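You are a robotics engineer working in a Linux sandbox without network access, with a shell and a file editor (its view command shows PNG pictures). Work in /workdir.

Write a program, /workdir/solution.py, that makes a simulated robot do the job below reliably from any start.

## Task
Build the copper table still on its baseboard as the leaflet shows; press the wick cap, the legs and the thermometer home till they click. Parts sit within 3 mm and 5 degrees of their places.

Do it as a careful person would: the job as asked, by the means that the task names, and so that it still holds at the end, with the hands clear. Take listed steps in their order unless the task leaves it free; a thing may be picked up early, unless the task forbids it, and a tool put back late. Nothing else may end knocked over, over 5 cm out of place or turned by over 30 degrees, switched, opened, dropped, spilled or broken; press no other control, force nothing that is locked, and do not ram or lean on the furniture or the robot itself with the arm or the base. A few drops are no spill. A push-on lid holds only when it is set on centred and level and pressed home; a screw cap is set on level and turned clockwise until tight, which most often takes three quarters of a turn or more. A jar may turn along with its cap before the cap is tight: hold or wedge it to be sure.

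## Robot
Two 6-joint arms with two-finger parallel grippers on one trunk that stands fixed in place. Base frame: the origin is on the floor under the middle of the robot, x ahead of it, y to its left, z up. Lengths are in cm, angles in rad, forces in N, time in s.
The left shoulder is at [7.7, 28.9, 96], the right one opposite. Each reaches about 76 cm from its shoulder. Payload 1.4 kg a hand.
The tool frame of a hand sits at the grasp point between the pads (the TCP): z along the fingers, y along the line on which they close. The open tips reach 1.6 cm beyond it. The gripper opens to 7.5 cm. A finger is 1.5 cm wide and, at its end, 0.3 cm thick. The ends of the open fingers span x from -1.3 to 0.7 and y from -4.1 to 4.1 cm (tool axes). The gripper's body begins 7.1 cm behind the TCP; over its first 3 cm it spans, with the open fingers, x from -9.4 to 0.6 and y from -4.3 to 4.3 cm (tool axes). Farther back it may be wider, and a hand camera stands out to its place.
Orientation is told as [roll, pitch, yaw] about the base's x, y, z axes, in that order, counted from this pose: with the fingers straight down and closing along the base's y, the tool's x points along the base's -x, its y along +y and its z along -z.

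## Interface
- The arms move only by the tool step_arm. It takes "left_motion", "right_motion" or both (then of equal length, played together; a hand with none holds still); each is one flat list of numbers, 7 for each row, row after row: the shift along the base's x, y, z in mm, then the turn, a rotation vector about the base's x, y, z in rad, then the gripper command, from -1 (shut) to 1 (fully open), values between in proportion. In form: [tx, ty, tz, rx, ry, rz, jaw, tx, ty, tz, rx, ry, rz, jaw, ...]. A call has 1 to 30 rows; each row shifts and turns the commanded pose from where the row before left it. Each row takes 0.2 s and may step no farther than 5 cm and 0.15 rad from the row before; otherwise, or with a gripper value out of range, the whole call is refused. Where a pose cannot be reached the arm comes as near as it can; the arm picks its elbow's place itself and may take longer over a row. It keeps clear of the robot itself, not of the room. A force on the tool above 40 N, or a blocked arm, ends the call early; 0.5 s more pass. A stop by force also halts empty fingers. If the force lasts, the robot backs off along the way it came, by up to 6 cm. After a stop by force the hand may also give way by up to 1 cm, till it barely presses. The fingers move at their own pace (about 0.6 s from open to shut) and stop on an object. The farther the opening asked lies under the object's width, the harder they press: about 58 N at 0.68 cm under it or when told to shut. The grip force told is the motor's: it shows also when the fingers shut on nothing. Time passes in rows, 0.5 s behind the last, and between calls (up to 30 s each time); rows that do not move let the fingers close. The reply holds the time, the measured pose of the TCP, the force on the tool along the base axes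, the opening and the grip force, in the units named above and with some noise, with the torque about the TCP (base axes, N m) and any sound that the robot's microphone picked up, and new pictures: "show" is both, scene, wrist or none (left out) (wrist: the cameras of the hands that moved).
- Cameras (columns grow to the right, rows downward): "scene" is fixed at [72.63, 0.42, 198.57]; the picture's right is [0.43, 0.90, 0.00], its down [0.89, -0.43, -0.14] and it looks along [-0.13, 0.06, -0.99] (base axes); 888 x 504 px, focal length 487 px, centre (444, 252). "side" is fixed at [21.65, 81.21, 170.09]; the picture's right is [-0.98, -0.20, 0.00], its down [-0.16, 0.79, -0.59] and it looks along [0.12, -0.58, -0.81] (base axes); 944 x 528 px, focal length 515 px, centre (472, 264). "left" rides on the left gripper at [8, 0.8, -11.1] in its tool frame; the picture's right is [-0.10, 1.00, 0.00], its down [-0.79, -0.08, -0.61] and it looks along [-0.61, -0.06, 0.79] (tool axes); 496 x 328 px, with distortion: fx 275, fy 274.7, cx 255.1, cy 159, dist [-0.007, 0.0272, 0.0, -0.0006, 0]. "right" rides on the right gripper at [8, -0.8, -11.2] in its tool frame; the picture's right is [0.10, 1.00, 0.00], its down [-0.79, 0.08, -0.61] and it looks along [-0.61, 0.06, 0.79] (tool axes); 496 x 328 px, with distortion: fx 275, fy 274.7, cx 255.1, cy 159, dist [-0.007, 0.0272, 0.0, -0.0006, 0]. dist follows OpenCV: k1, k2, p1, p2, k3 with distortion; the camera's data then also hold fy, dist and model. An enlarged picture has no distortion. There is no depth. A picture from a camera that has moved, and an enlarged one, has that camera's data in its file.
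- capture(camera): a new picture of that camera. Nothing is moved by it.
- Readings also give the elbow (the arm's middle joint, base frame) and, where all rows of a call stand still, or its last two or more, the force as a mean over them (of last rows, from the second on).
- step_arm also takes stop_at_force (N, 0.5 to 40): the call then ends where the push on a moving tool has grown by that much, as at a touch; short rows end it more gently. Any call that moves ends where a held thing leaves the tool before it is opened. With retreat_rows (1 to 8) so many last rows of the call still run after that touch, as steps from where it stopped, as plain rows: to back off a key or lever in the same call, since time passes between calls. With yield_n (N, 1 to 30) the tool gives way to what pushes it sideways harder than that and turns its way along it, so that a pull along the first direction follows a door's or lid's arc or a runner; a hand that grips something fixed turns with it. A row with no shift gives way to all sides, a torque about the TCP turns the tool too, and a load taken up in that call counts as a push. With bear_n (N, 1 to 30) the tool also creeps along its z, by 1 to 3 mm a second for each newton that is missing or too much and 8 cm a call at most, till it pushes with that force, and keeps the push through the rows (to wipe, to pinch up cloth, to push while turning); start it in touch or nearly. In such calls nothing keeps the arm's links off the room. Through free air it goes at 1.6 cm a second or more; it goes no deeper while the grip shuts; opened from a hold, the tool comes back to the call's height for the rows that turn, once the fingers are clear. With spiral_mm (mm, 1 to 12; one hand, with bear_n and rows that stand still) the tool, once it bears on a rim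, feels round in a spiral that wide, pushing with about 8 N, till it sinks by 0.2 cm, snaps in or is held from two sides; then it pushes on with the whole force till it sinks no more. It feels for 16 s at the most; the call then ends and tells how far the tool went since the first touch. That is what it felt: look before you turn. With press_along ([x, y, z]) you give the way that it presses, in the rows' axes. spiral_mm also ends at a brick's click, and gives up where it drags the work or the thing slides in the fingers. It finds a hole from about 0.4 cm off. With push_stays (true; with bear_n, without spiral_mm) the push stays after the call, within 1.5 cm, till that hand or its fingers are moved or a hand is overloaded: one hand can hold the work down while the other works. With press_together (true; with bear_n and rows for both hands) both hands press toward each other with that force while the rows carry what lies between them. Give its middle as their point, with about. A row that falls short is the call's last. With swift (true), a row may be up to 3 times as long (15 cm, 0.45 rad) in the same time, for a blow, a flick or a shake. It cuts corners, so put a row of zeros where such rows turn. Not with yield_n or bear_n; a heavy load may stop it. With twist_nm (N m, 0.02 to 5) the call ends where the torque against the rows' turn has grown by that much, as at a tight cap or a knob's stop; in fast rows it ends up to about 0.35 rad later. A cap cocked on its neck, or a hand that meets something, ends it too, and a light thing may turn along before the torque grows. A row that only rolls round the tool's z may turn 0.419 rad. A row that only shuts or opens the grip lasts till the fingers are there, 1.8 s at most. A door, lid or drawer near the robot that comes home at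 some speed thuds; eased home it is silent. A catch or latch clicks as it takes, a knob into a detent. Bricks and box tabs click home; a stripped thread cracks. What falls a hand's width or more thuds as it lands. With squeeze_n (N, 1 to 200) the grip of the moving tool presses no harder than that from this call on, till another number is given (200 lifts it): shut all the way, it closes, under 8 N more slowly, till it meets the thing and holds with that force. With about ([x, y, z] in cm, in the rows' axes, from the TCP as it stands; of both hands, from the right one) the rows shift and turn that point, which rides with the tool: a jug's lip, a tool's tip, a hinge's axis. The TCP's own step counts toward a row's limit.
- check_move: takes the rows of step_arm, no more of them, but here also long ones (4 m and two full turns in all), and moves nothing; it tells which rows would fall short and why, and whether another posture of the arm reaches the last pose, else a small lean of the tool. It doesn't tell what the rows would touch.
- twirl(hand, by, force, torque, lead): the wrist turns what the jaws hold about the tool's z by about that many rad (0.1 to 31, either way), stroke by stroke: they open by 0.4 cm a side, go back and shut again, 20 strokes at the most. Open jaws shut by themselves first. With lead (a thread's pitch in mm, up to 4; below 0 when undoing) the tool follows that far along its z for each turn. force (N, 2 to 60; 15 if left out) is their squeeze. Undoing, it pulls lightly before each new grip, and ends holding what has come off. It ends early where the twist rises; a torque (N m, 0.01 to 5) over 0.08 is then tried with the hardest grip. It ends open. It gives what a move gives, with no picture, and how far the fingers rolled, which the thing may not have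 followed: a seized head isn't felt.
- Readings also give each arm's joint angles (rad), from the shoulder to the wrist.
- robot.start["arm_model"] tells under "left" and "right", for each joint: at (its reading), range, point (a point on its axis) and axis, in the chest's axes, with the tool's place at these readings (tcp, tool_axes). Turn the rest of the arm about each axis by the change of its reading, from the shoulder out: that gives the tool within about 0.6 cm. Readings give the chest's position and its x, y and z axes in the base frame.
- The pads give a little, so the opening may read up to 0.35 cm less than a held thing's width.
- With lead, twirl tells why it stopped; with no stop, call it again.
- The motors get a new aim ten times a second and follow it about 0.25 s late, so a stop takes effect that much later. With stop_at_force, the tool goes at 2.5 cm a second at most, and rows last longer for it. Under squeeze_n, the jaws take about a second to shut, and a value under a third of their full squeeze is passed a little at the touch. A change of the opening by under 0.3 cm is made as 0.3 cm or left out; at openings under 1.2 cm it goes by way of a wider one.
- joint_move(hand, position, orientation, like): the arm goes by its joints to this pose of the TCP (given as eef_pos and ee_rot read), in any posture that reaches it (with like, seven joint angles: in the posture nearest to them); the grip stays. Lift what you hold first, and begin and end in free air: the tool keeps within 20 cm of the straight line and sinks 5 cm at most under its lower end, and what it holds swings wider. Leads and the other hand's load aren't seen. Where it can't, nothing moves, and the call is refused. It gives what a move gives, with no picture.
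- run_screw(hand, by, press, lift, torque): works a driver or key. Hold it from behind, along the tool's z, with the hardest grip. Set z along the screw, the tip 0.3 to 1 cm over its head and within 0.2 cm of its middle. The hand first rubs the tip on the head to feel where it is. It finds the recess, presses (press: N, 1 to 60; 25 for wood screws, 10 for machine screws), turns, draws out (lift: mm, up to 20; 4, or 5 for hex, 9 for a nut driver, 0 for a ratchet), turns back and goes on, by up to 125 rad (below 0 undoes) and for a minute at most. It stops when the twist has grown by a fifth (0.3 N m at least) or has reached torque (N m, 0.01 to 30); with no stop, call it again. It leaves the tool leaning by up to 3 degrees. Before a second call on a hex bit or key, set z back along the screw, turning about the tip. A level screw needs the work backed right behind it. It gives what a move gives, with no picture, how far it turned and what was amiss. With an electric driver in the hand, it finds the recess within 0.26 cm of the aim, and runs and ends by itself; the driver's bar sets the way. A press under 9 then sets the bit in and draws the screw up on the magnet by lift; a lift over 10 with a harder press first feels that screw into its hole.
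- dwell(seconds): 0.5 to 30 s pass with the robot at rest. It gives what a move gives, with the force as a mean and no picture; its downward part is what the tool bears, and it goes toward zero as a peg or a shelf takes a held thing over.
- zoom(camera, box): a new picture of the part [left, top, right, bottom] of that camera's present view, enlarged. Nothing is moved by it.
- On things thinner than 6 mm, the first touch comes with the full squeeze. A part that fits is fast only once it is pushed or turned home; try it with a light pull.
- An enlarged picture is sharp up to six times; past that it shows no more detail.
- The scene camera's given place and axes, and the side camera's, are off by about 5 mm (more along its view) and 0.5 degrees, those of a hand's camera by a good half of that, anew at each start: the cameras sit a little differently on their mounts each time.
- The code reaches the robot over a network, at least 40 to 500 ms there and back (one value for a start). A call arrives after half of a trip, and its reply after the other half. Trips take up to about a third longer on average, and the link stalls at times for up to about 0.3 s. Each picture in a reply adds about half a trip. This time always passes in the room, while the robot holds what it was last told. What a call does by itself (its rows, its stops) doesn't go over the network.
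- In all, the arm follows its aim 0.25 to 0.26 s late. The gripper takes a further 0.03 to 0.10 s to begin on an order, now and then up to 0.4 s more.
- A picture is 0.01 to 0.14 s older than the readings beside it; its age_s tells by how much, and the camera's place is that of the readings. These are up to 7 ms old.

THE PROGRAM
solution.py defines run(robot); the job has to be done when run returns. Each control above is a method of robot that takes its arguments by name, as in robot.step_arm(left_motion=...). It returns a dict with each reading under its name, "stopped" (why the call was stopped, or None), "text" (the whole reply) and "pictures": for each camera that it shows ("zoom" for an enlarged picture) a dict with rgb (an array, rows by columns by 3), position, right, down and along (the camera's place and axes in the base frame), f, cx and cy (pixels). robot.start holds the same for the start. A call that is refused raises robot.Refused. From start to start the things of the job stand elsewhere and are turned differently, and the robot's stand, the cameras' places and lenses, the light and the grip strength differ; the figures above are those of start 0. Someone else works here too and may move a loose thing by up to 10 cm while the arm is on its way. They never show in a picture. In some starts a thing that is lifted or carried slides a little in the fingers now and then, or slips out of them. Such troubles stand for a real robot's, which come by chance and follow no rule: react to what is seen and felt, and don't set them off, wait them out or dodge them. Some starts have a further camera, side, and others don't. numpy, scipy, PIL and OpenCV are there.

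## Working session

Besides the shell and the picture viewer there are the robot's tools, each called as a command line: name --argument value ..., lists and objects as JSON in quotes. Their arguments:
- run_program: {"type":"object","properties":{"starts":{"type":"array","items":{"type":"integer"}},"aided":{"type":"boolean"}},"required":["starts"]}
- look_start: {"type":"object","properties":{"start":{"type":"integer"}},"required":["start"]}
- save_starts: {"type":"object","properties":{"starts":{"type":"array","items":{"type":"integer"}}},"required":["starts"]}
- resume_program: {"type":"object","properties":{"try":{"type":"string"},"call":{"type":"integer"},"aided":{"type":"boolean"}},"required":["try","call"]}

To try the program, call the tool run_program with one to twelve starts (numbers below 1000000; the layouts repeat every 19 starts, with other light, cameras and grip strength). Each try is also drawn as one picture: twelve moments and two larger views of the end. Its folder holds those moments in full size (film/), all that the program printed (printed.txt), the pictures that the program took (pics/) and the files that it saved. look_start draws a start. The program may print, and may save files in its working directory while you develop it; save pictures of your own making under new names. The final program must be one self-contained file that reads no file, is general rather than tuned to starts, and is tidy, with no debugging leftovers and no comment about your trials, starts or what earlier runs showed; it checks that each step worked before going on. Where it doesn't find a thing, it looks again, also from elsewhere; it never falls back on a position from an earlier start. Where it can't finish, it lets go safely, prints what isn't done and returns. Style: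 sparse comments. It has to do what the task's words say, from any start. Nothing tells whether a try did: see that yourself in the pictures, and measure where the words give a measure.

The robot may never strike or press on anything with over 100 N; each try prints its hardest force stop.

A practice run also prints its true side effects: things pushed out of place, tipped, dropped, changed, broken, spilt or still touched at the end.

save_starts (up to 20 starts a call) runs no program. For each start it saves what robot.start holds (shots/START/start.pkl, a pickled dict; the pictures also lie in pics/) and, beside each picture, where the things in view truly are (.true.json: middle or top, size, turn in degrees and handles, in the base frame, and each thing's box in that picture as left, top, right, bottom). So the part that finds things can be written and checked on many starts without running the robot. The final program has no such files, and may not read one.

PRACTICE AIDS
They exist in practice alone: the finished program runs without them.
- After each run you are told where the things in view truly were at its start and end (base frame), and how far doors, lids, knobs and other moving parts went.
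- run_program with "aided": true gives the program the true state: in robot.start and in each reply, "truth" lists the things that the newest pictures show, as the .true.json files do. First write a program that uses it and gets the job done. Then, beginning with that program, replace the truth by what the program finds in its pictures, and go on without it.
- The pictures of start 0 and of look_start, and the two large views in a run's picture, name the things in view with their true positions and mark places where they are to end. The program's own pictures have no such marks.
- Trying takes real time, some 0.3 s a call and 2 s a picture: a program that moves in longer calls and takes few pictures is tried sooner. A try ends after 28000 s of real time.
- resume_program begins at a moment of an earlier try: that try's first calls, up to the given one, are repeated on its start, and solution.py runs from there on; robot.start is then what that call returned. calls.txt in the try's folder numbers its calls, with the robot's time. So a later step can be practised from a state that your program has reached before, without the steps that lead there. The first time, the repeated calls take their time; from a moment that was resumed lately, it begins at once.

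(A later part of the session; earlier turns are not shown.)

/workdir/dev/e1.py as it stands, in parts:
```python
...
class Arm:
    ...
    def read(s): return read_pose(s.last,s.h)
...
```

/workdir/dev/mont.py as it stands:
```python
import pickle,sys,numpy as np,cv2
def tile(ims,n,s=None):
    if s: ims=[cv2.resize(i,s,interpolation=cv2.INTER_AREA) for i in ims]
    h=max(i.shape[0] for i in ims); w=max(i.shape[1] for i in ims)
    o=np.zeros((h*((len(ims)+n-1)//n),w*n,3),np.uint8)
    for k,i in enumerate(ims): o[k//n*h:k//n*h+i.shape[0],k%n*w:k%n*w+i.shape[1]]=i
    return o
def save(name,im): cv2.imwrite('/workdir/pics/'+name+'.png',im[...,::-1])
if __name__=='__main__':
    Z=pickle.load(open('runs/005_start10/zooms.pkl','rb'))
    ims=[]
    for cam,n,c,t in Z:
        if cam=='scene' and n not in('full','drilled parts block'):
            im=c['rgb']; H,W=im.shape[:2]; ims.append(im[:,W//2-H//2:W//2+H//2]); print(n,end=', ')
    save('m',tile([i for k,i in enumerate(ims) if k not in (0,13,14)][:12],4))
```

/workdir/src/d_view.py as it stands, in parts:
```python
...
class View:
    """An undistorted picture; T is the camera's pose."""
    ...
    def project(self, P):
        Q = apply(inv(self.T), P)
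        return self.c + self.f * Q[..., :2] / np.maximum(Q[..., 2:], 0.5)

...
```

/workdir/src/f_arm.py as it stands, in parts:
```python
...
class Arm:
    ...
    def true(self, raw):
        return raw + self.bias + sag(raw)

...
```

```bash
cd /workdir; cat src/c_parts.py src/d_view.py
```

```text
# ---------------------------------------------------------------- the kit, as the leaflet draws it

TABLE = 74.0
BOARD_TOP, BURNER_X, PEDESTAL_X, GLASS_X = 1.8, -8.5, 4.5, 11.8
THIRDS = [5.8 * np.array([np.cos(a), np.sin(a)]) for a in np.radians([90, 210, 330])]
PEGS = (-9.25, -5.75, -2.25)


def slab(length, width, low, high, round_off):
    corners, b = [(1, 1), (-1, 1), (-1, -1), (1, -1), (1, 1)], round_off
    levels = ((b, low), (0, low + b), (0, high - b), (b, high))
    body = Hull([(x * (length - u), y * (width - u), z) for x, y in corners[:4] for u, z in levels])
    return [body] + [Tube([(x * (length - b), y * (width - b), z) for x, y in corners], b) for z in (high - b, low + b)]


def hole(radius, z, at):
    return hoop(radius, radius + 0.01, z - 0.02, z + 0.002, at, skip=(0, 1, 2))


def baseboard():
    t = BOARD_TOP
    socket = [(0.53, t), (0.845, t), (0.845, 3.21), (0.625, 3.21), (0.53, 3.07)]
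    return Shape(*slab(15.98, 7.48, 0.2, t, 0.28),
                 hoop(2.8, 2.96, t, 2.42, (BURNER_X, 0)), hoop(2.14, 2.29, t, 2.32, (GLASS_X, 0)),
                 Lathe([(0, t), (3.38, t), (3.38, 8.03), (0, 8.03)], (PEDESTAL_X, 0), skip=(2,)),
                 hoop(2.98, 3.38, 8.03, 8.87, (PEDESTAL_X, 0), notch=0.23),
                 *[Lathe(socket, p + [BURNER_X, 0], skip=(0, 4)) for p in THIRDS])


def worm():
    u, turns = np.linspace(0, 1, 7)[:-1], 23.62
    ease = u + 0.78 * u * (1 - u)
    a = np.r_[2.27 * (u - 1), np.linspace(0, turns, 53), turns + 2.27 * (1 - u[::-1])]
    r = 2.37 * np.r_[ease, np.ones(53), ease[::-1]]
    z = np.r_[2.29 + 0.39 * u, np.linspace(2.68, 6.87, 53), 7.28 - 0.41 * u[::-1]]
    funnel = [(0, 7.05), (0.25, 7.05), (0.9, 8.12), (0.94, 8.12), (0.94, 9.7), (0.85, 9.7), (0.52, 9.2), (0.52, 8.2), (0, 8.2)]
    return Shape(Tube(np.r_[[[0, 0, 0]], np.c_[r * np.cos(a), r * np.sin(a), z]], 0.282), Lathe(funnel, skip=(2, 7)))


SHAPES = {
    "baseboard": baseboard(),
    "block": Shape(*slab(11.25, 3, 0, 2.2, 0.15), *[hole(0.57, 2.2, (x, 0)) for x in PEGS]),
    "rest": Shape(box((-4.3, -4.3, 0), (4.3, 4.3, 0.6)), box((-4.3, -4.3, 0.6), (4.3, -2.9, 1.8)), box((-4.3, 2.9, 0.6), (4.3, 4.3, 1.8))),
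    "burner": Shape(Lathe([(0, 0), (2.6, 0), (2.6, 2.12), (2.12, 2.76), (1, 2.76), (1, 3.45), (0.91, 3.6), (0, 3.6)])),
    "cap": Shape(Lathe([(0, 1.1), (1.02, 1.1), (1.02, 0), (1.35, 0), (1.35, 1.39), (1.06, 1.6), (0.4, 1.6), (0.4, 2.04),
                        (0.375, 2.04), (0.375, 2.6), (0, 2.6)], skip=(1, 5), lines=[(1.355, 1.39)])),
    "leg": Shape(Lathe([(0, 0), (0.5, 0), (0.5, 9), (0.29, 9), (0.29, 9.6), (0.1, 10), (0, 10)])),
    "ring": Shape(hoop(4.5, 6.8, 0, 0.3), *[hole(0.405, 0.3, p) for p in THIRDS]),
    "boiler": Shape(Lathe([(0, 0), (3.38, 0), (4.05, 0.5), (4.4, 2.55), (4.75, 2.55), (4.75, 2.95), (4.47, 2.95), (4.53, 4),
                           (4.3, 5), (3.6, 6), (2.5, 6.75), (2.5, 8.8), (2.44, 8.8), (2.44, 6.8), (0, 1)], skip=(3, 10, 12, 13))),
    "sieve": Shape(Lathe([(0, 0), (2.02, 0), (2.29, 0.44), (2.29, 3.42), (2.56, 3.42), (2.56, 3.56), (2.2, 3.56), (2.2, 0.2),
                          (0.2, 0.2), (0.2, 4.26), (0.635, 4.26), (0.635, 5.4), (0.5, 5.6), (0, 5.6)])),
    "glass": Shape(Lathe([(0, 0), (1.9, 0), (1.9, 4.6), (1.72, 4.6), (1.72, 0.32), (0, 0.32)], clear=True,
                         lines=[(1.92, 1.34), (1.92, 2.46), (1.92, 3.58)])),
    "cooler": Shape(Lathe([(0, 0), (2.87, 0), (2.87, 7.56), (2.9, 7.56), (2.9, 7.8), (2.82, 7.8), (2.82, 0.2), (0, 0.2)], skip=(2,)),
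                    Tube([(2.8, 0, 0.71), (5.8, 0, 0.69), (6.55, 0, 0.38)], 0.28)),
    "coil": worm(),
    "head": Shape(Lathe([(0, 3), (2.6, 1.2), (2.6, 0), (2.82, 0), (2.82, 1.39), (3.43, 2.3), (3.74, 3.3), (3.59, 4.3), (3.03, 5.3),
                         (2.01, 6.3), (1.18, 7.3), (1.08, 8), (1.08, 9.29), (0.27, 9.29), (0.27, 8), (0, 8)], skip=(1, 14)),
                  Tube([(0.8, 0, 7.9), (3.73, 0, 9.05), (7.2, 0, 9.2), (10.71, 0, 7.41), (12.64, 0, 4.7), (13, 0, 3.15), (13, 0, 0)], 0.457)),
    "thermometer": Shape(Lathe([(0, 0), (0.1, 0), (0.233, 0.4), (0.233, 3.67), (0.69, 3.67), (0.69, 4.47), (1.8, 4.47), (1.8, 5.5), (0, 5.5)])),
}

# ---------------------------------------------------------------- pictures

def camera_pose(pic):
    u, _, v = np.linalg.svd(np.c_[pic["right"], pic["down"], pic["along"]])
    return pose(pic["position"], u @ v)


class View:
    """An undistorted picture; T is the camera's pose."""

    def __init__(self, pic, T=None):
        self.T = camera_pose(pic) if T is None else T
        self.rgb, self.f = np.ascontiguousarray(pic["rgb"]), float(pic["f"])
        self.c = np.array([pic["cx"], pic["cy"]]) - 0.5
        self.size = np.array(self.rgb.shape[1::-1])
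        if pic.get("dist") is not None:
            K = np.array([[self.f, 0, self.c[0]], [0, self.f, self.c[1]], [0, 0, 1]])
            lens = K * [[1, 1, 1], [1, pic.get("fy", self.f) / self.f, 1], [1, 1, 1]]
            maps = cv2.initUndistortRectifyMap(lens, np.array(pic["dist"], float), None, K, tuple(self.size), cv2.CV_32F)
            self.rgb = cv2.remap(self.rgb, *maps, cv2.INTER_CUBIC, borderMode=cv2.BORDER_REPLICATE)
        self._slopes = None

    @property
    def eye(self):
        return self.T[:3, 3]

    @property
    def slopes(self):
        if self._slopes is None:
            lab = cv2.cvtColor(self.rgb.astype(np.float32) / 255, cv2.COLOR_RGB2Lab)
            light = 45 * np.log(lab[..., 0] + 25)
            img = np.dstack([cv2.GaussianBlur(light, (0, 0), 0.7), 1.5 * cv2.GaussianBlur(lab[..., 1:], (0, 0), 1.1)])
            slopes = [cv2.Sobel(img, cv2.CV_32F, 1 - k, k, scale=0.125) for k in (0, 1)]
            grain = max(0.12, float(np.median(norm(slopes[0][::5, ::5], axis=2))))
            self._slopes = [s / grain for s in slopes]
        return self._slopes

    def project(self, P):
        Q = apply(inv(self.T), P)
        return self.c + self.f * Q[..., :2] / np.maximum(Q[..., 2:], 0.5)

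    def rays(self, uv):
        q = (np.asarray(uv, float) - self.c) / self.f
        return np.concatenate([q, np.ones_like(q[..., :1])], -1) @ self.T[:3, :3].T

    def on_plane(self, uv, z):
        d = self.rays(uv)
        return self.eye + d * ((z - self.eye[2]) / np.minimum(d[..., 2:], -0.02))

    def holds(self, uv, margin=3):
        return ((uv > margin) & (uv < self.size - 1 - margin)).all(-1)

    def outline(self, shape, T, others=(), spacing=5):
        """Visible edge points of a shape, their pixels and their normals in the picture."""
        step = spacing * norm(apply(T, shape.centre) - self.eye) / self.f
        P, D = shape.edges(T, self.eye, step)
        uv = self.project(P)
        keep = self.holds(uv)
        for other, To in others:
            keep[keep] = ~other.hides(To, P[keep], self.eye)
        P, D, uv = P[keep], D[keep], uv[keep]
        return P, uv, unit(self.project(P + 0.01 * D) - uv)[:, ::-1] * [1, -1]

    def edges_near(self, uv, n, reach, most=4):
        """Offsets along the normals at which the picture has an edge, and how clear each is (0 to 1)."""
        s, t = np.arange(-reach - 1, reach + 2.0), n[:, ::-1] * [1, -1]
        at = uv[:, None, None] + s[:, None, None] * n[:, None, None] + np.array([[-2], [0], [2]]) * t[:, None, None]
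        grid = at.reshape(len(uv), -1, 2).astype(np.float32)
        gx, gy = (cv2.remap(g, grid, None, cv2.INTER_LINEAR).reshape(*at.shape[:3], 3).mean(2) for g in self.slopes)
        across = norm(gx * n[:, None, :1] + gy * n[:, None, 1:], axis=2)
        along = norm(gx * t[:, None, :1] + gy * t[:, None, 1:], axis=2)
        a, b, c = across[:, :-2], across[:, 1:-1], across[:, 2:]
        strength = np.where((b > a) & (b >= c), np.maximum(b - 1.5 * along[:, 1:-1] - 0.7, 0), 0)
        offset = s[1:-1] + np.clip(0.5 * (a - c) / np.minimum(a - 2 * b + c, -1e-6), -0.5, 0.5)
        best = np.argsort(-strength, axis=1)[:, :most]
        strength = np.take_along_axis(strength, best, 1)
        return np.take_along_axis(offset, best, 1), strength / (strength + 3)

    def pull(self, P, n, about):
        """Pixels along n that the points move for a shift and for a turn about a point."""
        Q = apply(inv(self.T), P)
        g = self.f / Q[:, 2:] * np.c_[n, -(n * Q[:, :2]).sum(1) / Q[:, 2]] @ self.T[:3, :3].T
        return np.c_[g, np.cross(P - about, g)]

    def smaller(self, k):
        size = (self.size / k).astype(int)
        rgb = cv2.resize(self.rgb[:int(size[1] * k), :int(size[0] * k)], tuple(size), interpolation=cv2.INTER_AREA)
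        cx, cy = (self.c + 0.5) / k
        return View(dict(rgb=rgb, f=self.f / k, cx=cx, cy=cy), self.T)

    def edge_maps(self, pad):
        """For each of 12 directions, how much more of such an edge lies at a pixel than round about."""
        gx, gy = self.slopes
        xx, xy, yy = (cv2.GaussianBlur((a * b).sum(2), (0, 0), 0.8) for a, b in ((gx, gx), (gx, gy), (gy, gy)))
        maps = []
        for a in np.arange(12) * np.pi / 12:
            across = np.maximum(xx * np.cos(a) ** 2 + xy * np.sin(2 * a) + yy * np.sin(a) ** 2, 0).astype(np.float32)
            m = np.maximum(np.sqrt(across) - 1.3 * np.sqrt(np.abs(xx + yy - across)), 0)
            m = cv2.GaussianBlur(m / (m + 3), (0, 0), 0.8)
            maps.append(np.pad(m - 0.7 * cv2.blur(m, (15, 15)), pad))
        return maps


def slide(maps, pad, uv, n, window):
    """The edge score of an outline at every shift of up to `window` pixels."""
    total = np.zeros((2 * window + 1,) * 2, np.float32)
    bins = np.round(heading(n) / (np.pi / 12)).astype(int) % 12
    for (u, v), b in zip(np.round(uv).astype(int) + pad - window, bins):
        total += maps[b][v:v + 2 * window + 1, u:u + 2 * window + 1]
    return total


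def peaks(score, count, apart):
    top = np.flatnonzero(score >= cv2.dilate(score, np.ones((2 * apart + 1,) * 2, np.uint8)))
    top = top[np.argsort(-score.flat[top])[:count]]
    return [(score.flat[i], np.array(np.unravel_index(i, score.shape)[::-1])) for i in top]


def belief(shift, turn):
    """An information matrix from the doubts in place (cm) and turn (degrees)."""
    return np.diag(np.r_[np.ones(3) * shift, np.ones(3) * turn * DEG] ** -2.0)


class Fit:
    """Moves a group of shapes, rigidly tied to the pose T, onto the edges in the pictures."""

    def __init__(self, views, group, T, prior, others=(), gates=(10, 5, 3), mean=None):
        mean = T if mean is None else mean
        for reach in gates:
            J, offsets, clear = [np.zeros((0, 6))], [np.zeros((0, 4))], [np.zeros((0, 4))]
            placed = [(shape, T @ L) for shape, L in group]
            for view in views:
                for i, (shape, Ts) in enumerate(placed):
                    P, uv, n = view.outline(shape, Ts, placed[:i] + placed[i + 1:] + list(others))
                    if len(P):
                        o, w = view.edges_near(uv, n, reach + 1)
                        J.append(view.pull(P, n, T[:3, 3])), offsets.append(o), clear.append(w)
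            J, offsets, clear = map(np.concatenate, (J, offsets, clear))
            d, away = np.zeros(6), gap(mean, T)
            for sigma in np.geomspace(reach * 0.6, max(0.8, reach * 0.2), 7):
                miss = offsets - (J @ d)[:, None]
                w = clear * np.exp(-0.5 * (miss / sigma) ** 2)
                w /= 0.15 + w.sum(1, keepdims=True)
                trust = 0.15 / max(sigma, 1) ** 2
                self.info = trust * (J.T * w.sum(1)) @ J
                d += 1.3 * np.linalg.solve(self.info + prior, trust * J.T @ (w * miss).sum(1) - prior @ (away + d))
            T = nudged(T, d)
        near = (clear * np.exp(-0.5 * ((offsets - (J @ d)[:, None]) / 1.0) ** 2)).max(1)
        self.T, self.count, self.total = T, len(near), near.sum()
        self.score = self.total / max(self.count, 20)
        self.strain = gap(mean, T) @ prior @ gap(mean, T)


def hunt(view, group, guesses, window, others=(), count=3):
    """Slides each guessed pose over the picture; gives the best as (score, guess, pixel shift)."""
    maps, found = view.edge_maps(window), []
    for T in guesses:
        placed = [(shape, T @ L) for shape, L in group]
        lines = [view.outline(*placed[i], placed[:i] + placed[i + 1:] + list(others), 3) for i in range(len(placed))]
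        uv, n = (np.concatenate([line[k] for line in lines]) for k in (1, 2))
        if len(uv) > 10:
            score = slide(maps, window, uv, n, window) / np.sqrt(len(uv))
            found += [(s, T, at - window) for s, at in peaks(score, count, 2)]
    return sorted(found, key=lambda c: -c[0])


def orbit(view, T, turn):
    """The pose T, turned about the camera."""
    return pose(view.eye + rot(turn) @ (T[:3, 3] - view.eye), rot(turn) @ T[:3, :3])


def swung(view, T, point, shift):
    """The pose T, turned about the camera so that a point on it shifts by so many pixels."""
    uv = view.project(point)
    return orbit(view, T, swing(unit(view.rays(uv)), unit(view.rays(uv + shift))))
```

```bash
cd /workdir; cat src/e_kin.py src/f_arm.py dev/lib.py; cat solution.py
```

```text
# ---------------------------------------------------------------- the arms' geometry

HANDS = ("left", "right")
DOWN = np.diag([-1.0, 1, -1])
ROOT = {"left": np.array([6.0, 30, 96]), "right": np.array([6.0, -30, 96])}
UPPER, FORE, CRANK, WRIST, SHOULDER = 26.4, 25.224, 0.2402, 7.4, 2.0
TIP = np.array([4.4, 0, 16.61])
LOW = np.array([-2.5, -1.53, 0.04, -1.535, -1.535, -2.059])
HIGH = np.array([2.5, 2.05, 3.05, 1.535, 1.535, 2.059])


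def tool(yaw, lean=0.0, roll=0.0):
    """Tool axes: the camera looks toward `yaw`, and the fingers lean forward from straight down."""
    yaw, lean, roll = np.broadcast_arrays(yaw, lean, roll)
    return Rotation.from_euler("xyz", np.stack([roll, -lean, yaw], -1)).as_matrix() @ DOWN


def chain(hand, q):
    """The tool's pose, and a point on each joint's axis with that axis."""
    h, a, b, c, t, r = np.moveaxis(np.asarray(q, float), -1, 0)[..., None]
    out, side = np.cos(h) * EX + np.sin(h) * EY, np.cos(h) * EY - np.sin(h) * EX
    ray = lambda angle: out * np.sin(angle) + EZ * np.cos(angle)
    shoulder = ROOT[hand] + SHOULDER * out
    elbow = shoulder + UPPER * ray(a)
    wrist = elbow + FORE * ray(a + b - CRANK)
    d, up = ray(a + b + c), ray(a + b + c - np.pi / 2)
    centre = wrist + WRIST * d
    z, y = d * np.cos(t) + side * np.sin(t), side * np.cos(t) - d * np.sin(t)
    x = y * np.sin(r) - up * np.cos(r)
    R = np.stack([x, np.cross(z, x), z], -1)
    points = np.stack([ROOT[hand] + 0 * out, shoulder, elbow, wrist, centre, centre], -2)
    return pose(centre + R @ TIP, R), points, np.stack([EZ + 0 * out, side, side, side, up, z], -2)


def forward(hand, q):
    return chain(hand, q)[0]


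def inverse(hand, T):
    """Joint angles for tool poses, and how far (rad) they stay from the limits; below 0 is out of reach."""
    x, z = T[..., :3, 0], T[..., :3, 2]
    dot = lambda u, v: (u * v).sum(-1)
    C = T[..., :3, 3] - T[..., :3, :3] @ TIP - ROOT[hand]
    h = heading(C)
    out, side = np.stack([np.cos(h), np.sin(h), 0 * h], -1), np.stack([-np.sin(h), np.cos(h), 0 * h], -1)
    t = np.arcsin(np.clip(dot(z, side), -1, 1))
    pitch = np.arctan2(dot(z, out), z[..., 2]) % (2 * np.pi)
    u, w = dot(C, out) - SHOULDER - WRIST * np.sin(pitch), C[..., 2] - WRIST * np.cos(pitch)
    span = np.hypot(u, w)
    bend = np.arccos(np.clip((span ** 2 - UPPER ** 2 - FORE ** 2) / (2 * UPPER * FORE), -1, 1))
    a = np.arctan2(u, w) - np.arctan2(FORE * np.sin(bend), UPPER + FORE * np.cos(bend))
    up = EZ * np.sin(pitch)[..., None] - out * np.cos(pitch)[..., None]
    r = np.arctan2(dot(x, np.cross(up, z)), -dot(x, up))
    q = np.stack([h, a, bend + CRANK, pitch - a - bend - CRANK, t, r], -1)
    slack = np.minimum(np.minimum(q - LOW, HIGH - q).min(-1), (UPPER + FORE - 0.3 - span) / 12)
    return q, np.minimum(slack, (dot(C, out) - 8) / 20)


def read_pose(reply, hand):
    return pose(reply[hand + "_eef_pos"], Rotation.from_euler("xyz", reply[hand + "_ee_rot"]).as_matrix() @ DOWN)



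# ---------------------------------------------------------------- one arm

PLAY = np.array([3, 10, 7, 5, 4.5, 4]) * 1e-3


def sag(q):
    """How far the links bend under their own weight, unseen by the motors."""
    upper, fore, hand = np.moveaxis(np.sin(np.cumsum(q[..., 1:4], -1) - [0, CRANK, CRANK]), -1, 0)
    return DEG * np.stack([0 * hand, 0.5 * upper, 2.5 * (fore - 1) + 0.6 * hand, 0.5 * hand, 0 * hand, 0 * hand], -1)


class Arm:
    """Works in true poses: `bias` and `mount` correct the joints' readings and the camera's place."""

    def __init__(self, robot, hand):
        self.robot, self.hand, self.reply = robot, hand, robot.start
        self.bias, self.side, self.jaw = np.zeros(6), np.zeros(6), 7.5
        self.given_mount = inv(read_pose(robot.start, hand)) @ camera_pose(robot.start["pictures"][hand])
        self.mount = self.given_mount

    def true(self, raw):
        return raw + self.bias + sag(raw)

    def raw(self, q):
        return q - self.bias - sag(q - self.bias)

    @property
    def q(self):
        return self.true(inverse(self.hand, read_pose(self.reply, self.hand))[0])

    @property
    def T(self):
        return forward(self.hand, self.q)

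    @property
    def width(self):
        return self.reply[self.hand + "_grip_width"]

    def solve(self, T):
        q, slack = inverse(self.hand, T)
        raw = self.raw(q)
        return q, np.minimum(np.minimum(slack + 0.02, (raw[..., 2] - CRANK - 0.12) / 4), np.minimum(raw - LOW, HIGH - raw).min(-1))

    def play(self, path, **options):
        """One row for each posture; a joint that turns back is first led across its friction's dead band."""
        path = np.vstack([self.q, path])
        sides = [self.side]
        for d in np.diff(path, axis=0):
            sides.append(np.clip(sides[-1] + d / KICK, -1, 1))
        aims = forward(self.hand, self.raw(path) + PLAY * np.array(sides))
        rows = np.c_[gap(aims[:-1], aims[1:]) * [10, 10, 10, 1, 1, 1], np.full(len(path) - 1, self.jaw / 3.75 - 1)]
        for i in range(0, len(rows), 30):
            self.reply = self.robot.step_arm(**{self.hand + "_motion": rows[i:i + 30].ravel().tolist()}, **options)
            self.side = sides[min(i + 30, len(rows))]
            if self.reply["stopped"]:
                return False
        return True

    def line(self, T, step=1.2, **options):
        start = self.T
        d = gap(start, T)
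        n = int(max(norm(d[:3]) / step, norm(d[3:]) / 0.06)) + 1
        return self.play(inverse(self.hand, np.array([nudged(start, d * (i + 1) / n) for i in range(n)]))[0], **options)
KICK = 0.0015
import glob,sys,pickle,json,time
for _f in sorted(glob.glob('/workdir/src/*.py')): exec(compile(open(_f).read(),_f,'exec'))
sys.path.insert(0,'/workdir/dev')
from mont import tile,save
np.set_printoptions(precision=2,suppress=True,linewidth=170)
def draw(view,items,col=(0,255,255),img=None,k=1,others=(),spacing=5):
    img=cv2.resize(view.rgb,None,fx=k,fy=k,interpolation=cv2.INTER_CUBIC) if img is None else img
    for i,(sh,T) in enumerate(items):
        P,uv,n=view.outline(sh,T,[o for j,o in enumerate(items) if j!=i]+list(others),spacing=spacing)
        for p in uv: cv2.circle(img,tuple((((p+.5)*k-.5)*16).round().astype(int)),10,col,-1,cv2.LINE_AA,4)
    return img
exec(open('/workdir/dev/lib.py').read())
KICK=.004
def enc(p): return {**p,'rgb':cv2.imencode('.png',p['rgb'])[1]}
def run(robot):
    A={h:Arm(robot,h) for h in HANDS}; out={}
    def goto(a,q,**k):
        n=int(np.abs(q-a.q).max()/.07)+2; u=np.linspace(0,1,n+1)[1:,None]; a.play(np.r_[a.q+(q-a.q)*u,[q]],**k)
    park=lambda sg:np.array([sg*1.45,-.25,1.95,1.3,0,0])
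    for h,sg in zip(HANDS,(1,-1)):
        out[h]=[]
        for yaw in (-.55,.35):
            goto(A[h],inverse(h,pose(ROOT[h]+[27*np.cos(yaw),27*sg*np.sin(yaw),6],tool(sg*yaw,.25)))[0],show='wrist')
            out[h].append((enc(A[h].reply['pictures'][h]),enc(robot.zoom(camera=h,box=[88,0,408,212])['pictures']['zoom'])))
        goto(A[h],park(sg))
    z=robot.zoom(camera='left',box=[200,20,300,220])['pictures']['zoom']; print(z['rgb'].shape,z['f'],z['cx'],z['cy'])
    truth={}
    gx,gy=np.meshgrid(np.arange(14,90,2),np.arange(-64,72,2)); Gd=np.c_[gx.ravel(),gy.ravel(),np.full(gx.size,76)]
    for cam in ('scene','side'):
        if cam not in robot.start['pictures']: continue
        r=robot.capture(camera=cam); p=r['pictures'][cam]; out[cam]=[enc(p)]; out[cam+'truth']=r['truth']
        v=View(p); uv=v.project(Gd); w,h=v.size//3
        for i in range(3):
            for j in range(3):
                if ((uv>[i*w,j*h])&(uv<[i*w+w,j*h+h])).all(1).any():
                    out[cam].append(enc(robot.zoom(camera=cam,box=[int(x) for x in (i*w,j*h,i*w+w,j*h+h)])['pictures']['zoom']))
    pickle.dump(out,open('mosaic.pkl','wb'))
```

```bash
cd /workdir; cat dev/mont.py; ls start0 start0/pics runs runs/011_start19 runs/011_start19/pics | head -120; cat runs/011_start19/printed.txt; head -c 2500 start0/pics/000_scene.json
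```

```text
import pickle,sys,numpy as np,cv2
def tile(ims,n,s=None):
    if s: ims=[cv2.resize(i,s,interpolation=cv2.INTER_AREA) for i in ims]
    h=max(i.shape[0] for i in ims); w=max(i.shape[1] for i in ims)
    o=np.zeros((h*((len(ims)+n-1)//n),w*n,3),np.uint8)
    for k,i in enumerate(ims): o[k//n*h:k//n*h+i.shape[0],k%n*w:k%n*w+i.shape[1]]=i
    return o
def save(name,im): cv2.imwrite('/workdir/pics/'+name+'.png',im[...,::-1])
if __name__=='__main__':
    Z=pickle.load(open('runs/005_start10/zooms.pkl','rb'))
    ims=[]
    for cam,n,c,t in Z:
        if cam=='scene' and n not in('full','drilled parts block'):
            im=c['rgb']; H,W=im.shape[:2]; ims.append(im[:,W//2-H//2:W//2+H//2]); print(n,end=', ')
    save('m',tile([i for k,i in enumerate(ims) if k not in (0,13,14)][:12],4))
runs:
002_start0
003_start16
004_start16
005_start10
005_start12
005_start3
006_start10
006_start16
006_start2
007_start16
007_start3
008_start0
009_start16
009_start3
010_start16
011_start19
011_start20
011_start21
011_start22
011_start23
011_start24
011_start25
011_start26
011_start27
011_start28
012_start29
012_start30
012_start31
012_start32
012_start33
012_start34
012_start35
012_start36
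012_start37

runs/011_start19:
calls.txt
film
film.png
mosaic.pkl
pics
printed.txt
solution.py

runs/011_start19/pics:
000_left.json
000_left.png
000_right.json
000_right.png
000_scene.json
000_scene.png
000_side.json
000_side.png
001_left.json
001_left.png
002_zoom.json
002_zoom.png
003_left.json
003_left.png
005_zoom.json
005_zoom.png
007_right.json
007_right.png
009_zoom.json
009_zoom.png
010_right.json
010_right.png
011_zoom.json
011_zoom.png
014_zoom.json
014_zoom.png
015_scene.json
015_scene.png
016_zoom.json
016_zoom.png
017_zoom.json
017_zoom.png
018_zoom.json
018_zoom.png
019_zoom.json
019_zoom.png
020_zoom.json
020_zoom.png
021_zoom.json
021_zoom.png
022_zoom.json
022_zoom.png
023_side.json
023_side.png
024_zoom.json
024_zoom.png
025_zoom.json
025_zoom.png
026_zoom.json
026_zoom.png
028_zoom.json
028_zoom.png
029_zoom.json
029_zoom.png
030_zoom.json
030_zoom.png

start0:
pics

start0/pics:
000_left.json
000_left.png
000_right.json
000_right.png
000_scene.json
000_scene.png
000_side.json
000_side.png
(324, 496, 3) 445.5 256.2 225.2
{"position": [72.63, 0.42, 198.57], "right": [0.4321, 0.9018, 0.0], "down": [0.8925, -0.4276, -0.1438], "along": [-0.1297, 0.0621, -0.9896], "f": 487.2, "cx": 444.0, "cy": 252.0, "age_s": 0.049}
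```

View /workdir/start0/pics/000_scene.png

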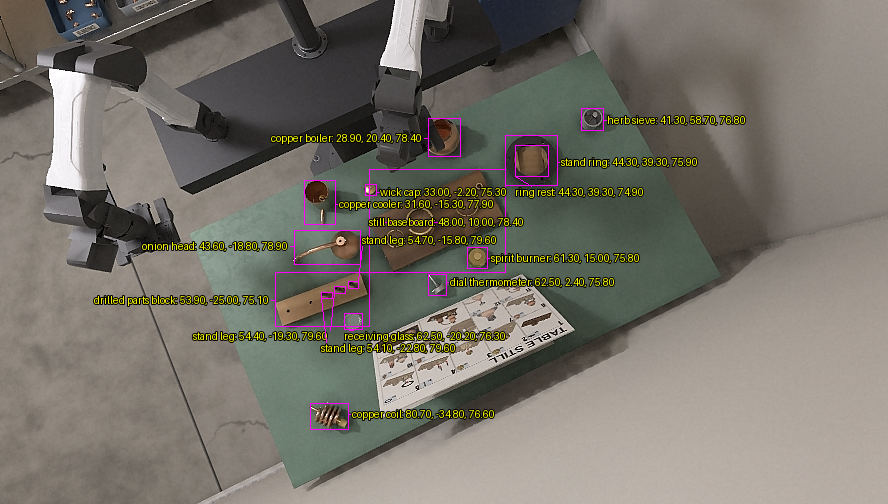

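```bash
cd /workdir; cat > dev/mos.py <<'E'
exec(open('/workdir/dev/lib.py').read())
def dec(p): return {**p,'rgb':cv2.imdecode(p['rgb'],1)}
def load(s):
    return pickle.load(open(glob.glob(f'/workdir/runs/01[12]_start{s}/mosaic.pkl')[0],'rb'))
def stitched(pics):
    full=dec(pics[0]); k=3
    rgb=cv2.resize(full['rgb'],None,fx=k,fy=k,interpolation=cv2.INTER_CUBIC)
    for p in pics[1:]:
        p=dec(p); x,y=round(full['cx']*k-p['cx']),round(full['cy']*k-p['cy']); h,w=p['rgb'].shape[:2]
        rgb[y:y+h,x:x+w]=p['rgb']
    return View({**full,'rgb':rgb,'f':full['f']*k,'cx':full['cx']*k,'cy':full['cy']*k})
if __name__=='__main__':
    for s in range(19,38):
        M=load(s)
        for cam in ('scene','side'):
            if cam in M:
                p=M[cam]; print(s,cam,dec(p[0])['rgb'].shape,round(p[0]['f']),np.round(p[0]['position']),np.round(p[0]['along'],2),len(p)-1,dec(p[1])['rgb'].shape,round(p[1]['f']/p[0]['f'],3),p[0]['cx']*3-p[1]['cx'],p[0]['cy']*3-p[1]['cy'],p[0].get('dist'),len(M[cam+'truth']))
    ims=[]
    for s in range(19,38):
        v=stitched(load(s)['scene']); ims.append(cv2.resize(v.rgb,(600,340),interpolation=cv2.INTER_AREA))
    save('m',tile(ims[:9],3)); save('m2',tile(ims[9:18],3))
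E
python dev/mos.py
```

```text
19 scene (504, 888, 3) 423 [ 54.  17. 202.] [-0.08 -0.16 -0.98] 7 (504, 888, 3) 3.0 0.0 0.0 None 14
19 side (528, 944, 3) 504 [ 21.  71. 178.] [ 0.14 -0.49 -0.86] 6 (528, 944, 3) 3.0 0.0 0.0 None 14
20 scene (504, 888, 3) 469 [ 57.  -3. 192.] [-0.12  0.09 -0.99] 8 (504, 888, 3) 3.0 0.0 504.0 None 14
20 side (528, 944, 3) 561 [ 28.  89. 148.] [ 0.24 -0.68 -0.7 ] 8 (528, 944, 3) 3.0 0.0 528.0 None 14
21 scene (504, 888, 3) 692 [ -7.  29. 220.] [ 0.31 -0.22 -0.92] 8 (504, 888, 3) 3.0 0.0 0.0 None 14
21 side (528, 944, 3) 686 [ 67.  70. 151.] [-0.31 -0.64 -0.7 ] 8 (528, 944, 3) 3.0 0.0 0.0 None 14
22 scene (504, 888, 3) 522 [ 15.  31. 224.] [ 0.13 -0.19 -0.97] 7 (504, 888, 3) 3.0 0.0 0.0 None 14
22 side (528, 944, 3) 664 [  0.  79. 146.] [ 0.38 -0.66 -0.65] 8 (528, 944, 3) 3.0 0.0 0.0 None 14
23 scene (504, 888, 3) 692 [ 80.  14. 189.] [-0.35 -0.13 -0.93] 8 (504, 888, 3) 3.0 0.0 0.0 None 14
23 side (528, 944, 3) 699 [ -2.   8. 189.] [ 0.36 -0.02 -0.93] 9 (528, 944, 3) 3.0 0.0 0.0 None 14
24 scene (504, 888, 3) 453 [  8.  21. 184.] [ 0.18 -0.11 -0.98] 8 (504, 888, 3) 3.0 0.0 0.0 None 14
24 side (528, 944, 3) 515 [ 48. -58. 167.] [-0.1   0.49 -0.87] 7 (528, 944, 3) 3.0 0.0 1056.0 None 14
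25 scene (504, 888, 3) 619 [ 15.  22. 186.] [ 0.31 -0.07 -0.95] 9 (504, 888, 3) 3.0 0.0 0.0 None 14
25 side (528, 944, 3) 674 [ 14. -44. 172.] [ 0.26  0.46 -0.85] 8 (528, 944, 3) 3.0 0.0 0.0 None 14
26 scene (504, 888, 3) 692 [  3.   3. 226.] [ 0.24 -0.02 -0.97] 9 (504, 888, 3) 3.0 0.0 0.0 None 14
26 side (528, 944, 3) 571 [ 18.  77. 156.] [ 0.23 -0.61 -0.75] 8 (528, 944, 3) 3.0 0.0 0.0 None 14
27 scene (504, 888, 3) 491 [ 45.  -7. 232.] [-0.07  0.09 -0.99] 7 (504, 888, 3) 3.0 0.0 1008.0 None 14
27 side (528, 944, 3) 725 [-56. -96. 202.] [ 0.52  0.56 -0.65] 6 (528, 944, 3) 3.0 0.0 528.0 None 14
28 scene (504, 888, 3) 597 [ 16.   1. 197.] [ 0.18 -0.02 -0.98] 9 (504, 888, 3) 3.0 0.0 0.0 None 14
28 side (528, 944, 3) 617 [ 70.  75. 155.] [-0.24 -0.62 -0.75] 8 (528, 944, 3) 3.0 0.0 0.0 None 14
29 scene (504, 888, 3) 569 [ 53.  88. 149.] [-0.23 -0.66 -0.72] 7 (504, 888, 3) 3.0 0.0 0.0 None 14
29 side (528, 944, 3) 725 [ -7.   1. 218.] [ 0.32  0.08 -0.95] 9 (528, 944, 3) 3.0 0.0 0.0 None 14
30 scene (504, 888, 3) 692 [  5. -29. 217.] [ 0.27  0.2  -0.94] 8 (504, 888, 3) 3.0 0.0 0.0 None 14
30 side (528, 944, 3) 594 [ 41.  80. 148.] [-0.01 -0.71 -0.7 ] 8 (528, 944, 3) 3.0 0.0 0.0 None 14
31 scene (504, 888, 3) 450 [ 41.   3. 202.] [ 0.06 -0.06 -1.  ] 7 (504, 888, 3) 3.0 0.0 504.0 None 14
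31 side (528, 944, 3) 661 [ 19.  81. 157.] [ 0.16 -0.68 -0.71] 7 (528, 944, 3) 3.0 0.0 0.0 None 14
32 scene (504, 888, 3) 455 [ 23.  79. 160.] [ 0.23 -0.61 -0.76] 7 (504, 888, 3) 3.0 0.0 504.0 None 14
32 side (528, 944, 3) 693 [ 72. -80. 184.] [-0.22  0.61 -0.76] 8 (528, 944, 3) 3.0 0.0 528.0 None 14
33 scene (504, 888, 3) 675 [ 76.  56. 158.] [-0.42 -0.51 -0.75] 8 (504, 888, 3) 3.0 0.0 0.0 None 14
33 side (528, 944, 3) 513 [ 17.  20. 186.] [ 0.11 -0.19 -0.98] 7 (528, 944, 3) 3.0 0.0 0.0 None 14
34 scene (504, 888, 3) 438 [  9.  18. 199.] [ 0.2  -0.16 -0.97] 8 (504, 888, 3) 3.0 0.0 0.0 None 14
34 side (528, 944, 3) 572 [ 63.  61. 178.] [-0.25 -0.46 -0.85] 8 (528, 944, 3) 3.0 0.0 0.0 None 14
35 scene (504, 888, 3) 623 [ 17. -34. 180.] [ 0.14  0.35 -0.92] 7 (504, 888, 3) 3.0 0.0 0.0 None 14
35 side (528, 944, 3) 595 [ 35.  80. 145.] [-0.05 -0.71 -0.7 ] 7 (528, 944, 3) 3.0 0.0 0.0 None 14
36 scene (504, 888, 3) 565 [ 27.   6. 187.] [ 0.12 -0.09 -0.99] 8 (504, 888, 3) 3.0 0.0 0.0 None 14
36 side (528, 944, 3) 564 [ 77.  55. 161.] [-0.33 -0.45 -0.83] 8 (528, 944, 3) 3.0 0.0 0.0 None 14
37 scene (504, 888, 3) 691 [ 61. -11. 217.] [-0.15  0.12 -0.98] 8 (504, 888, 3) 3.0 0.0 504.0 None 14
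37 side (528, 944, 3) 592 [ 22.  67. 158.] [ 0.22 -0.57 -0.79] 9 (528, 944, 3) 3.0 0.0 0.0 None 14
```

View /workdir/pics/m.png

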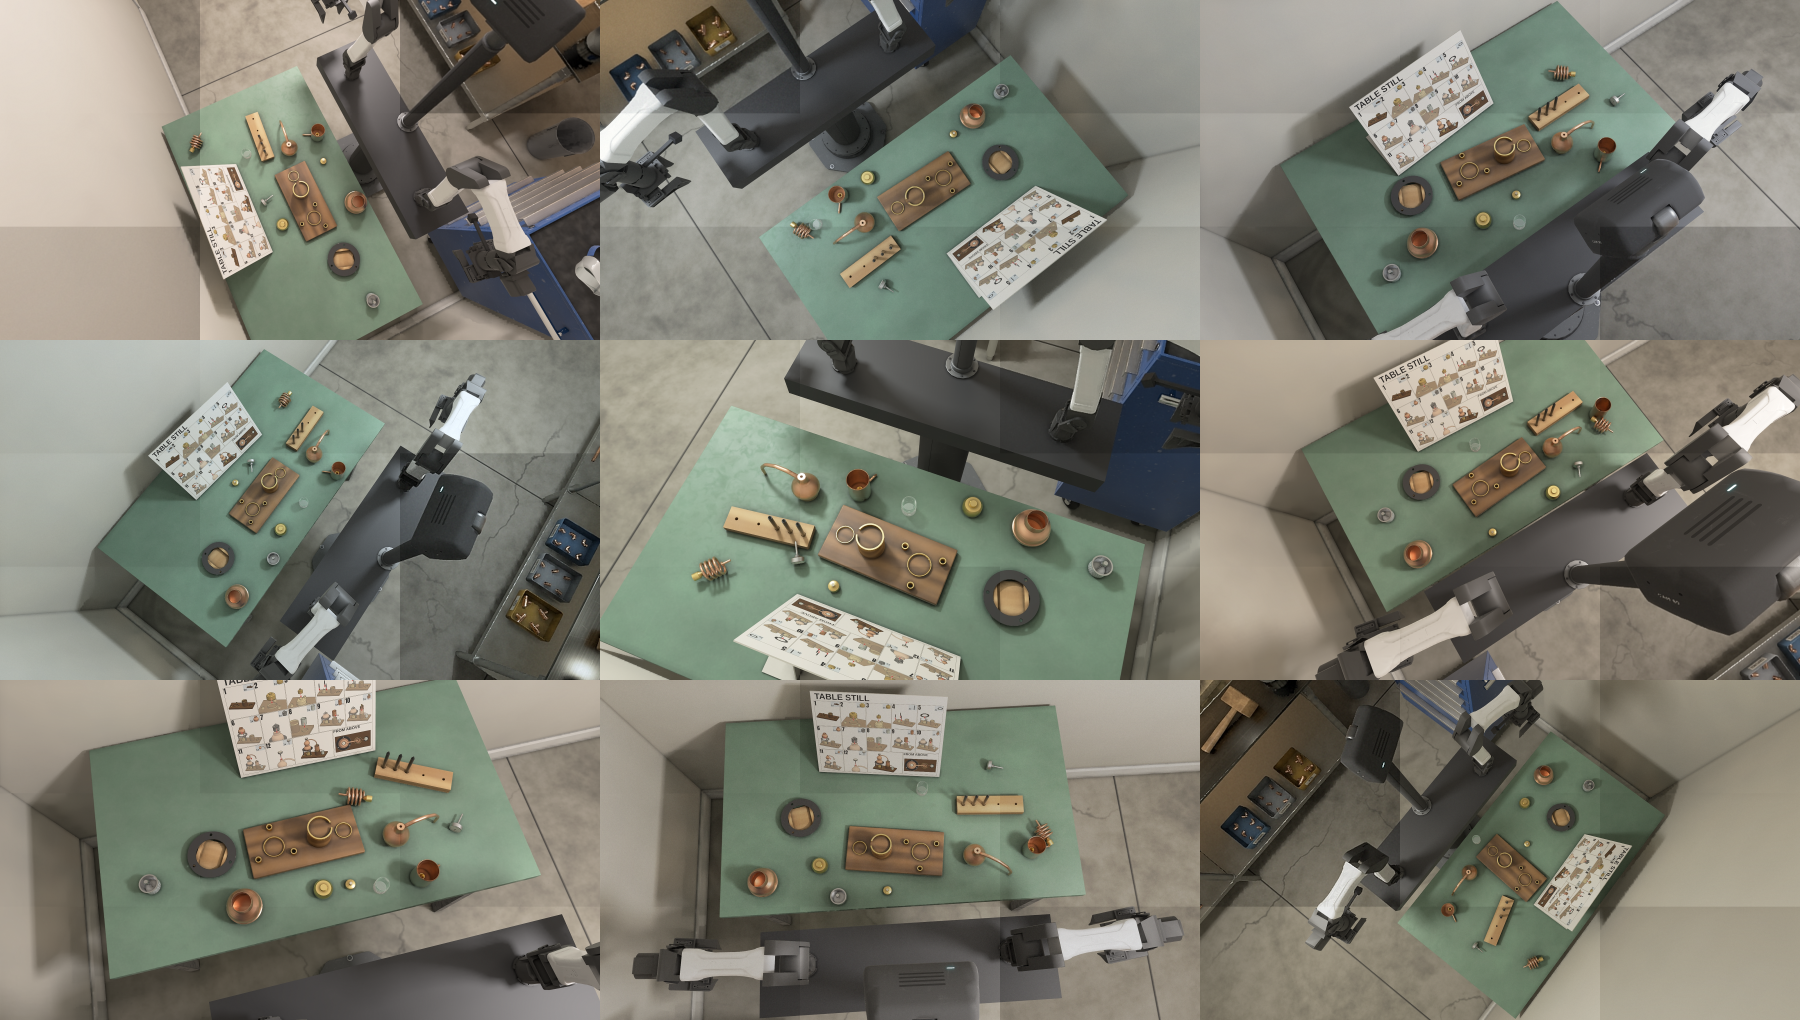

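View /workdir/pics/m2.png

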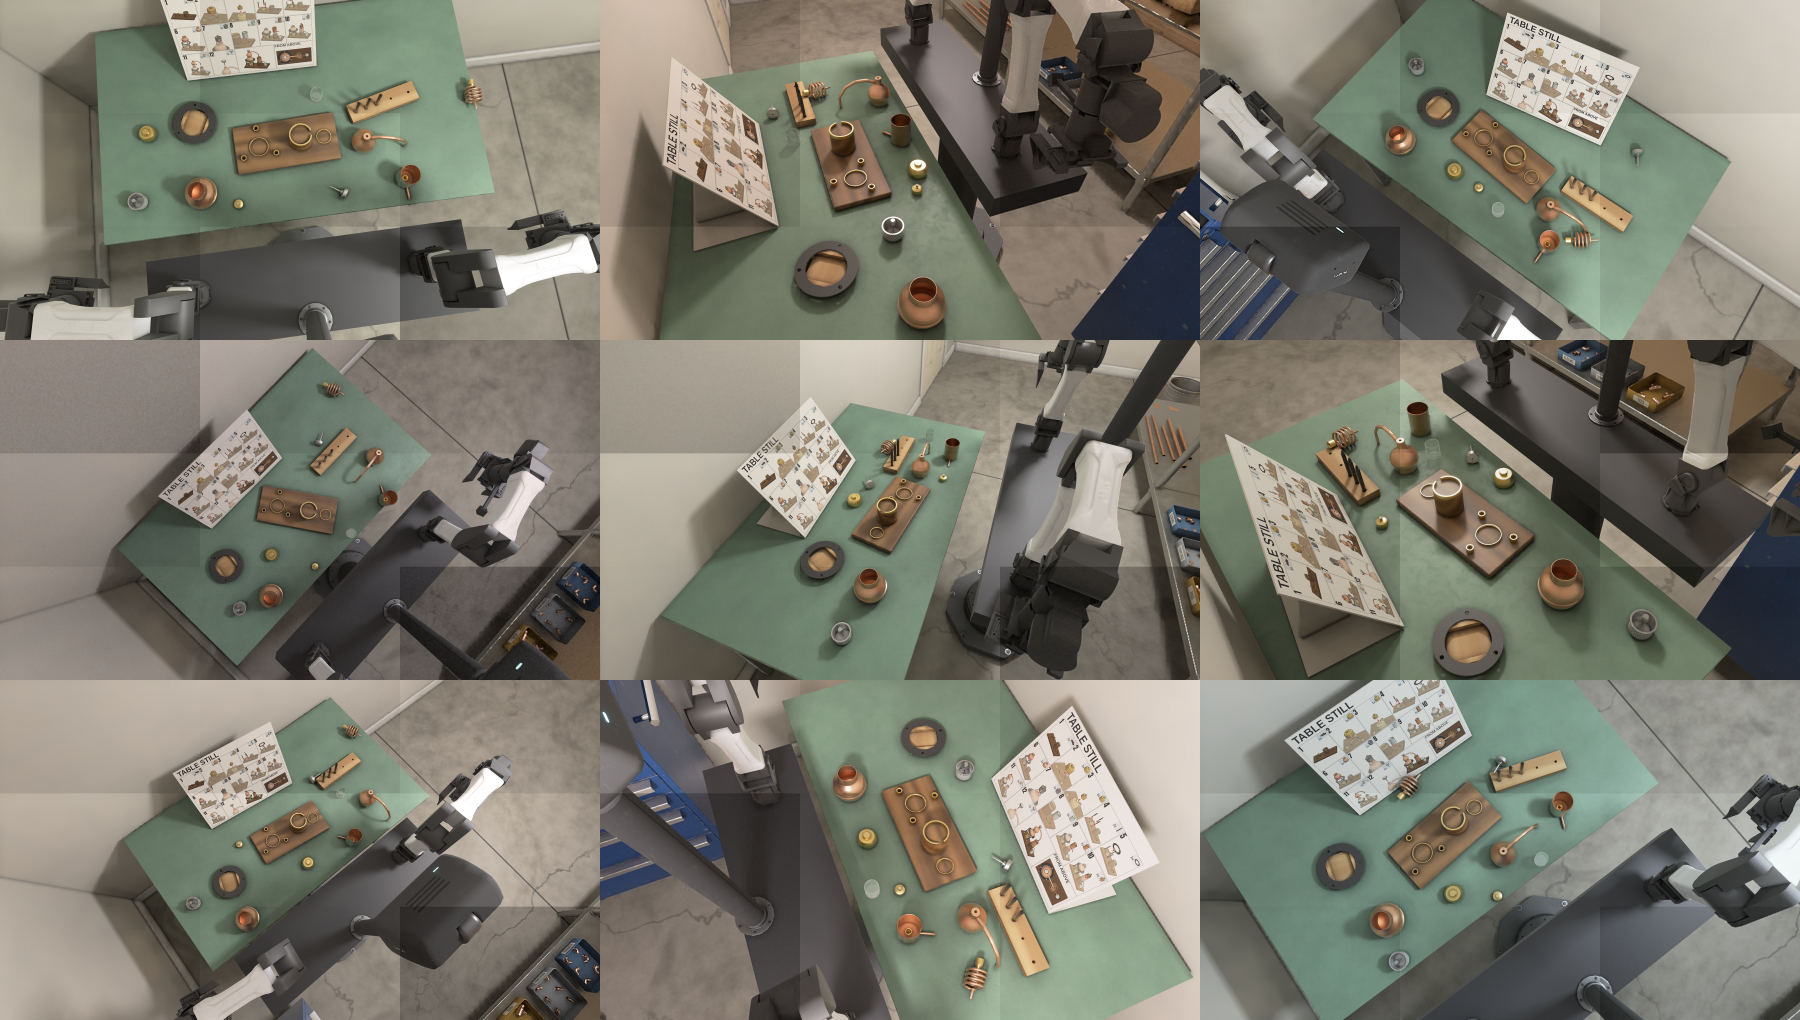

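```bash
cd /workdir; cat > dev/t.py <<'E'
exec(open('/workdir/dev/mos.py').read().split("if __name__")[0])
def crop(v,c,r,size=330):
    uv=v.project(np.array(c,float)); k=r*v.f/norm(np.array(c)-v.eye)
    M=np.array([[size/2/k,0,size/2-uv[0]*size/2/k],[0,size/2/k,size/2-uv[1]*size/2/k]])
    return cv2.warpAffine(v.rgb,M,(size,size),flags=cv2.INTER_CUBIC)
ims=[]
T=json.load(open('shots/10/000_scene.true.json')) if False else None
import os
for s,cam,name,r in [(29,'scene','stand ring',9),(33,'scene','stand ring',9),(23,'scene','stand ring',9),(35,'side','stand ring',9),(21,'side','stand ring',9),
   (23,'scene','copper cooler',7),(35,'scene','copper cooler',7),(26,'scene','copper cooler',7),(28,'scene','copper coil',9),(36,'scene','copper coil',9),
   (36,'side','copper coil',9),(28,'side','copper coil',9),(23,'scene','dial thermometer',7),(36,'scene','dial thermometer',7),(34,'side','dial thermometer',7)]:
    M=load(s); v=stitched(M[cam]); t=[t for t in M[cam+'truth'] if t['name']==name][0]
    ims.append(crop(v,t['centre'],r)); print(s,t)
save('m',tile(ims,5))
E
python dev/t.py; ls shots/3 shots/3/pics; grep -h -i -A0 leaflet starts.txt | head -20
```

```text
29 {'name': 'stand ring', 'centre': [54.3, 42.0, 75.9], 'size': [13.6, 13.6, 0.3], 'yaw': -102.0, 'tilt': 0, 'foot_top_z': [75.8, 76.1]}
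33 {'name': 'stand ring', 'centre': [56.6, 22.2, 75.9], 'size': [13.6, 13.6, 0.3], 'yaw': -95.0, 'tilt': 0, 'foot_top_z': [75.8, 76.1]}
23 {'name': 'stand ring', 'centre': [49.1, 31.1, 75.9], 'size': [13.6, 13.6, 0.3], 'yaw': -52.0, 'tilt': 0, 'foot_top_z': [75.8, 76.1]}
35 {'name': 'stand ring', 'centre': [54.0, 38.7, 75.9], 'size': [13.6, 13.6, 0.3], 'yaw': -86.0, 'tilt': 0, 'foot_top_z': [75.8, 76.1]}
21 {'name': 'stand ring', 'centre': [51.4, 24.2, 75.9], 'size': [13.6, 13.6, 0.3], 'yaw': -94.0, 'tilt': 0, 'foot_top_z': [75.8, 76.1]}
23 {'name': 'copper cooler', 'centre': [33.6, -13.7, 77.9], 'size': [9.6, 5.8, 7.8], 'yaw': 160.0, 'tilt': 0, 'foot_top_z': [74.0, 81.8]}
35 {'name': 'copper cooler', 'centre': [29.3, -15.0, 77.9], 'size': [9.6, 5.8, 7.8], 'yaw': -26.0, 'tilt': 0, 'foot_top_z': [74.0, 81.8]}
26 {'name': 'copper cooler', 'centre': [39.2, -45.5, 77.9], 'size': [9.6, 5.8, 7.8], 'yaw': -80.0, 'tilt': 0, 'foot_top_z': [74.0, 81.8]}
28 {'name': 'copper coil', 'centre': [54.2, -58.7, 76.6], 'size': [5.5, 5.5, 9.7], 'yaw': 88.0, 'tilt': 92, 'foot_top_z': [73.2, 80.1]}
36 {'name': 'copper coil', 'centre': [71.6, 6.5, 76.6], 'size': [5.5, 5.5, 9.7], 'yaw': -165.0, 'tilt': 90, 'foot_top_z': [72.9, 80.4]}
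36 {'name': 'copper coil', 'centre': [71.6, 6.5, 76.6], 'size': [5.5, 5.5, 9.7], 'yaw': -165.0, 'tilt': 90, 'foot_top_z': [72.9, 80.4]}
28 {'name': 'copper coil', 'centre': [54.2, -58.7, 76.6], 'size': [5.5, 5.5, 9.7], 'yaw': 88.0, 'tilt': 92, 'foot_top_z': [73.2, 80.1]}
23 {'name': 'dial thermometer', 'centre': [57.1, -22.2, 76.2], 'size': [3.6, 3.6, 5.5], 'yaw': 30.0, 'tilt': 98, 'foot_top_z': [74.0, 78.3]}
36 {'name': 'dial thermometer', 'centre': [61.0, -18.4, 76.2], 'size': [3.6, 3.6, 5.5], 'yaw': -65.0, 'tilt': 99, 'foot_top_z': [74.0, 78.4]}
34 {'name': 'dial thermometer', 'centre': [57.6, -30.0, 75.8], 'size': [3.6, 3.6, 5.5], 'yaw': -92.0, 'tilt': 90, 'foot_top_z': [74.0, 77.6]}
shots/3:
pics
start.pkl

shots/3/pics:
000_left.json
000_left.png
000_left.true.json
000_right.json
000_right.png
000_right.true.json
000_scene.json
000_scene.png
000_scene.true.json
000_side.json
000_side.png
000_side.true.json
   leaflet [72.5, 17.3, 87.3] [42.0, 19.3, 26.5] -89.0 0 [74.0, 100.5] 
```

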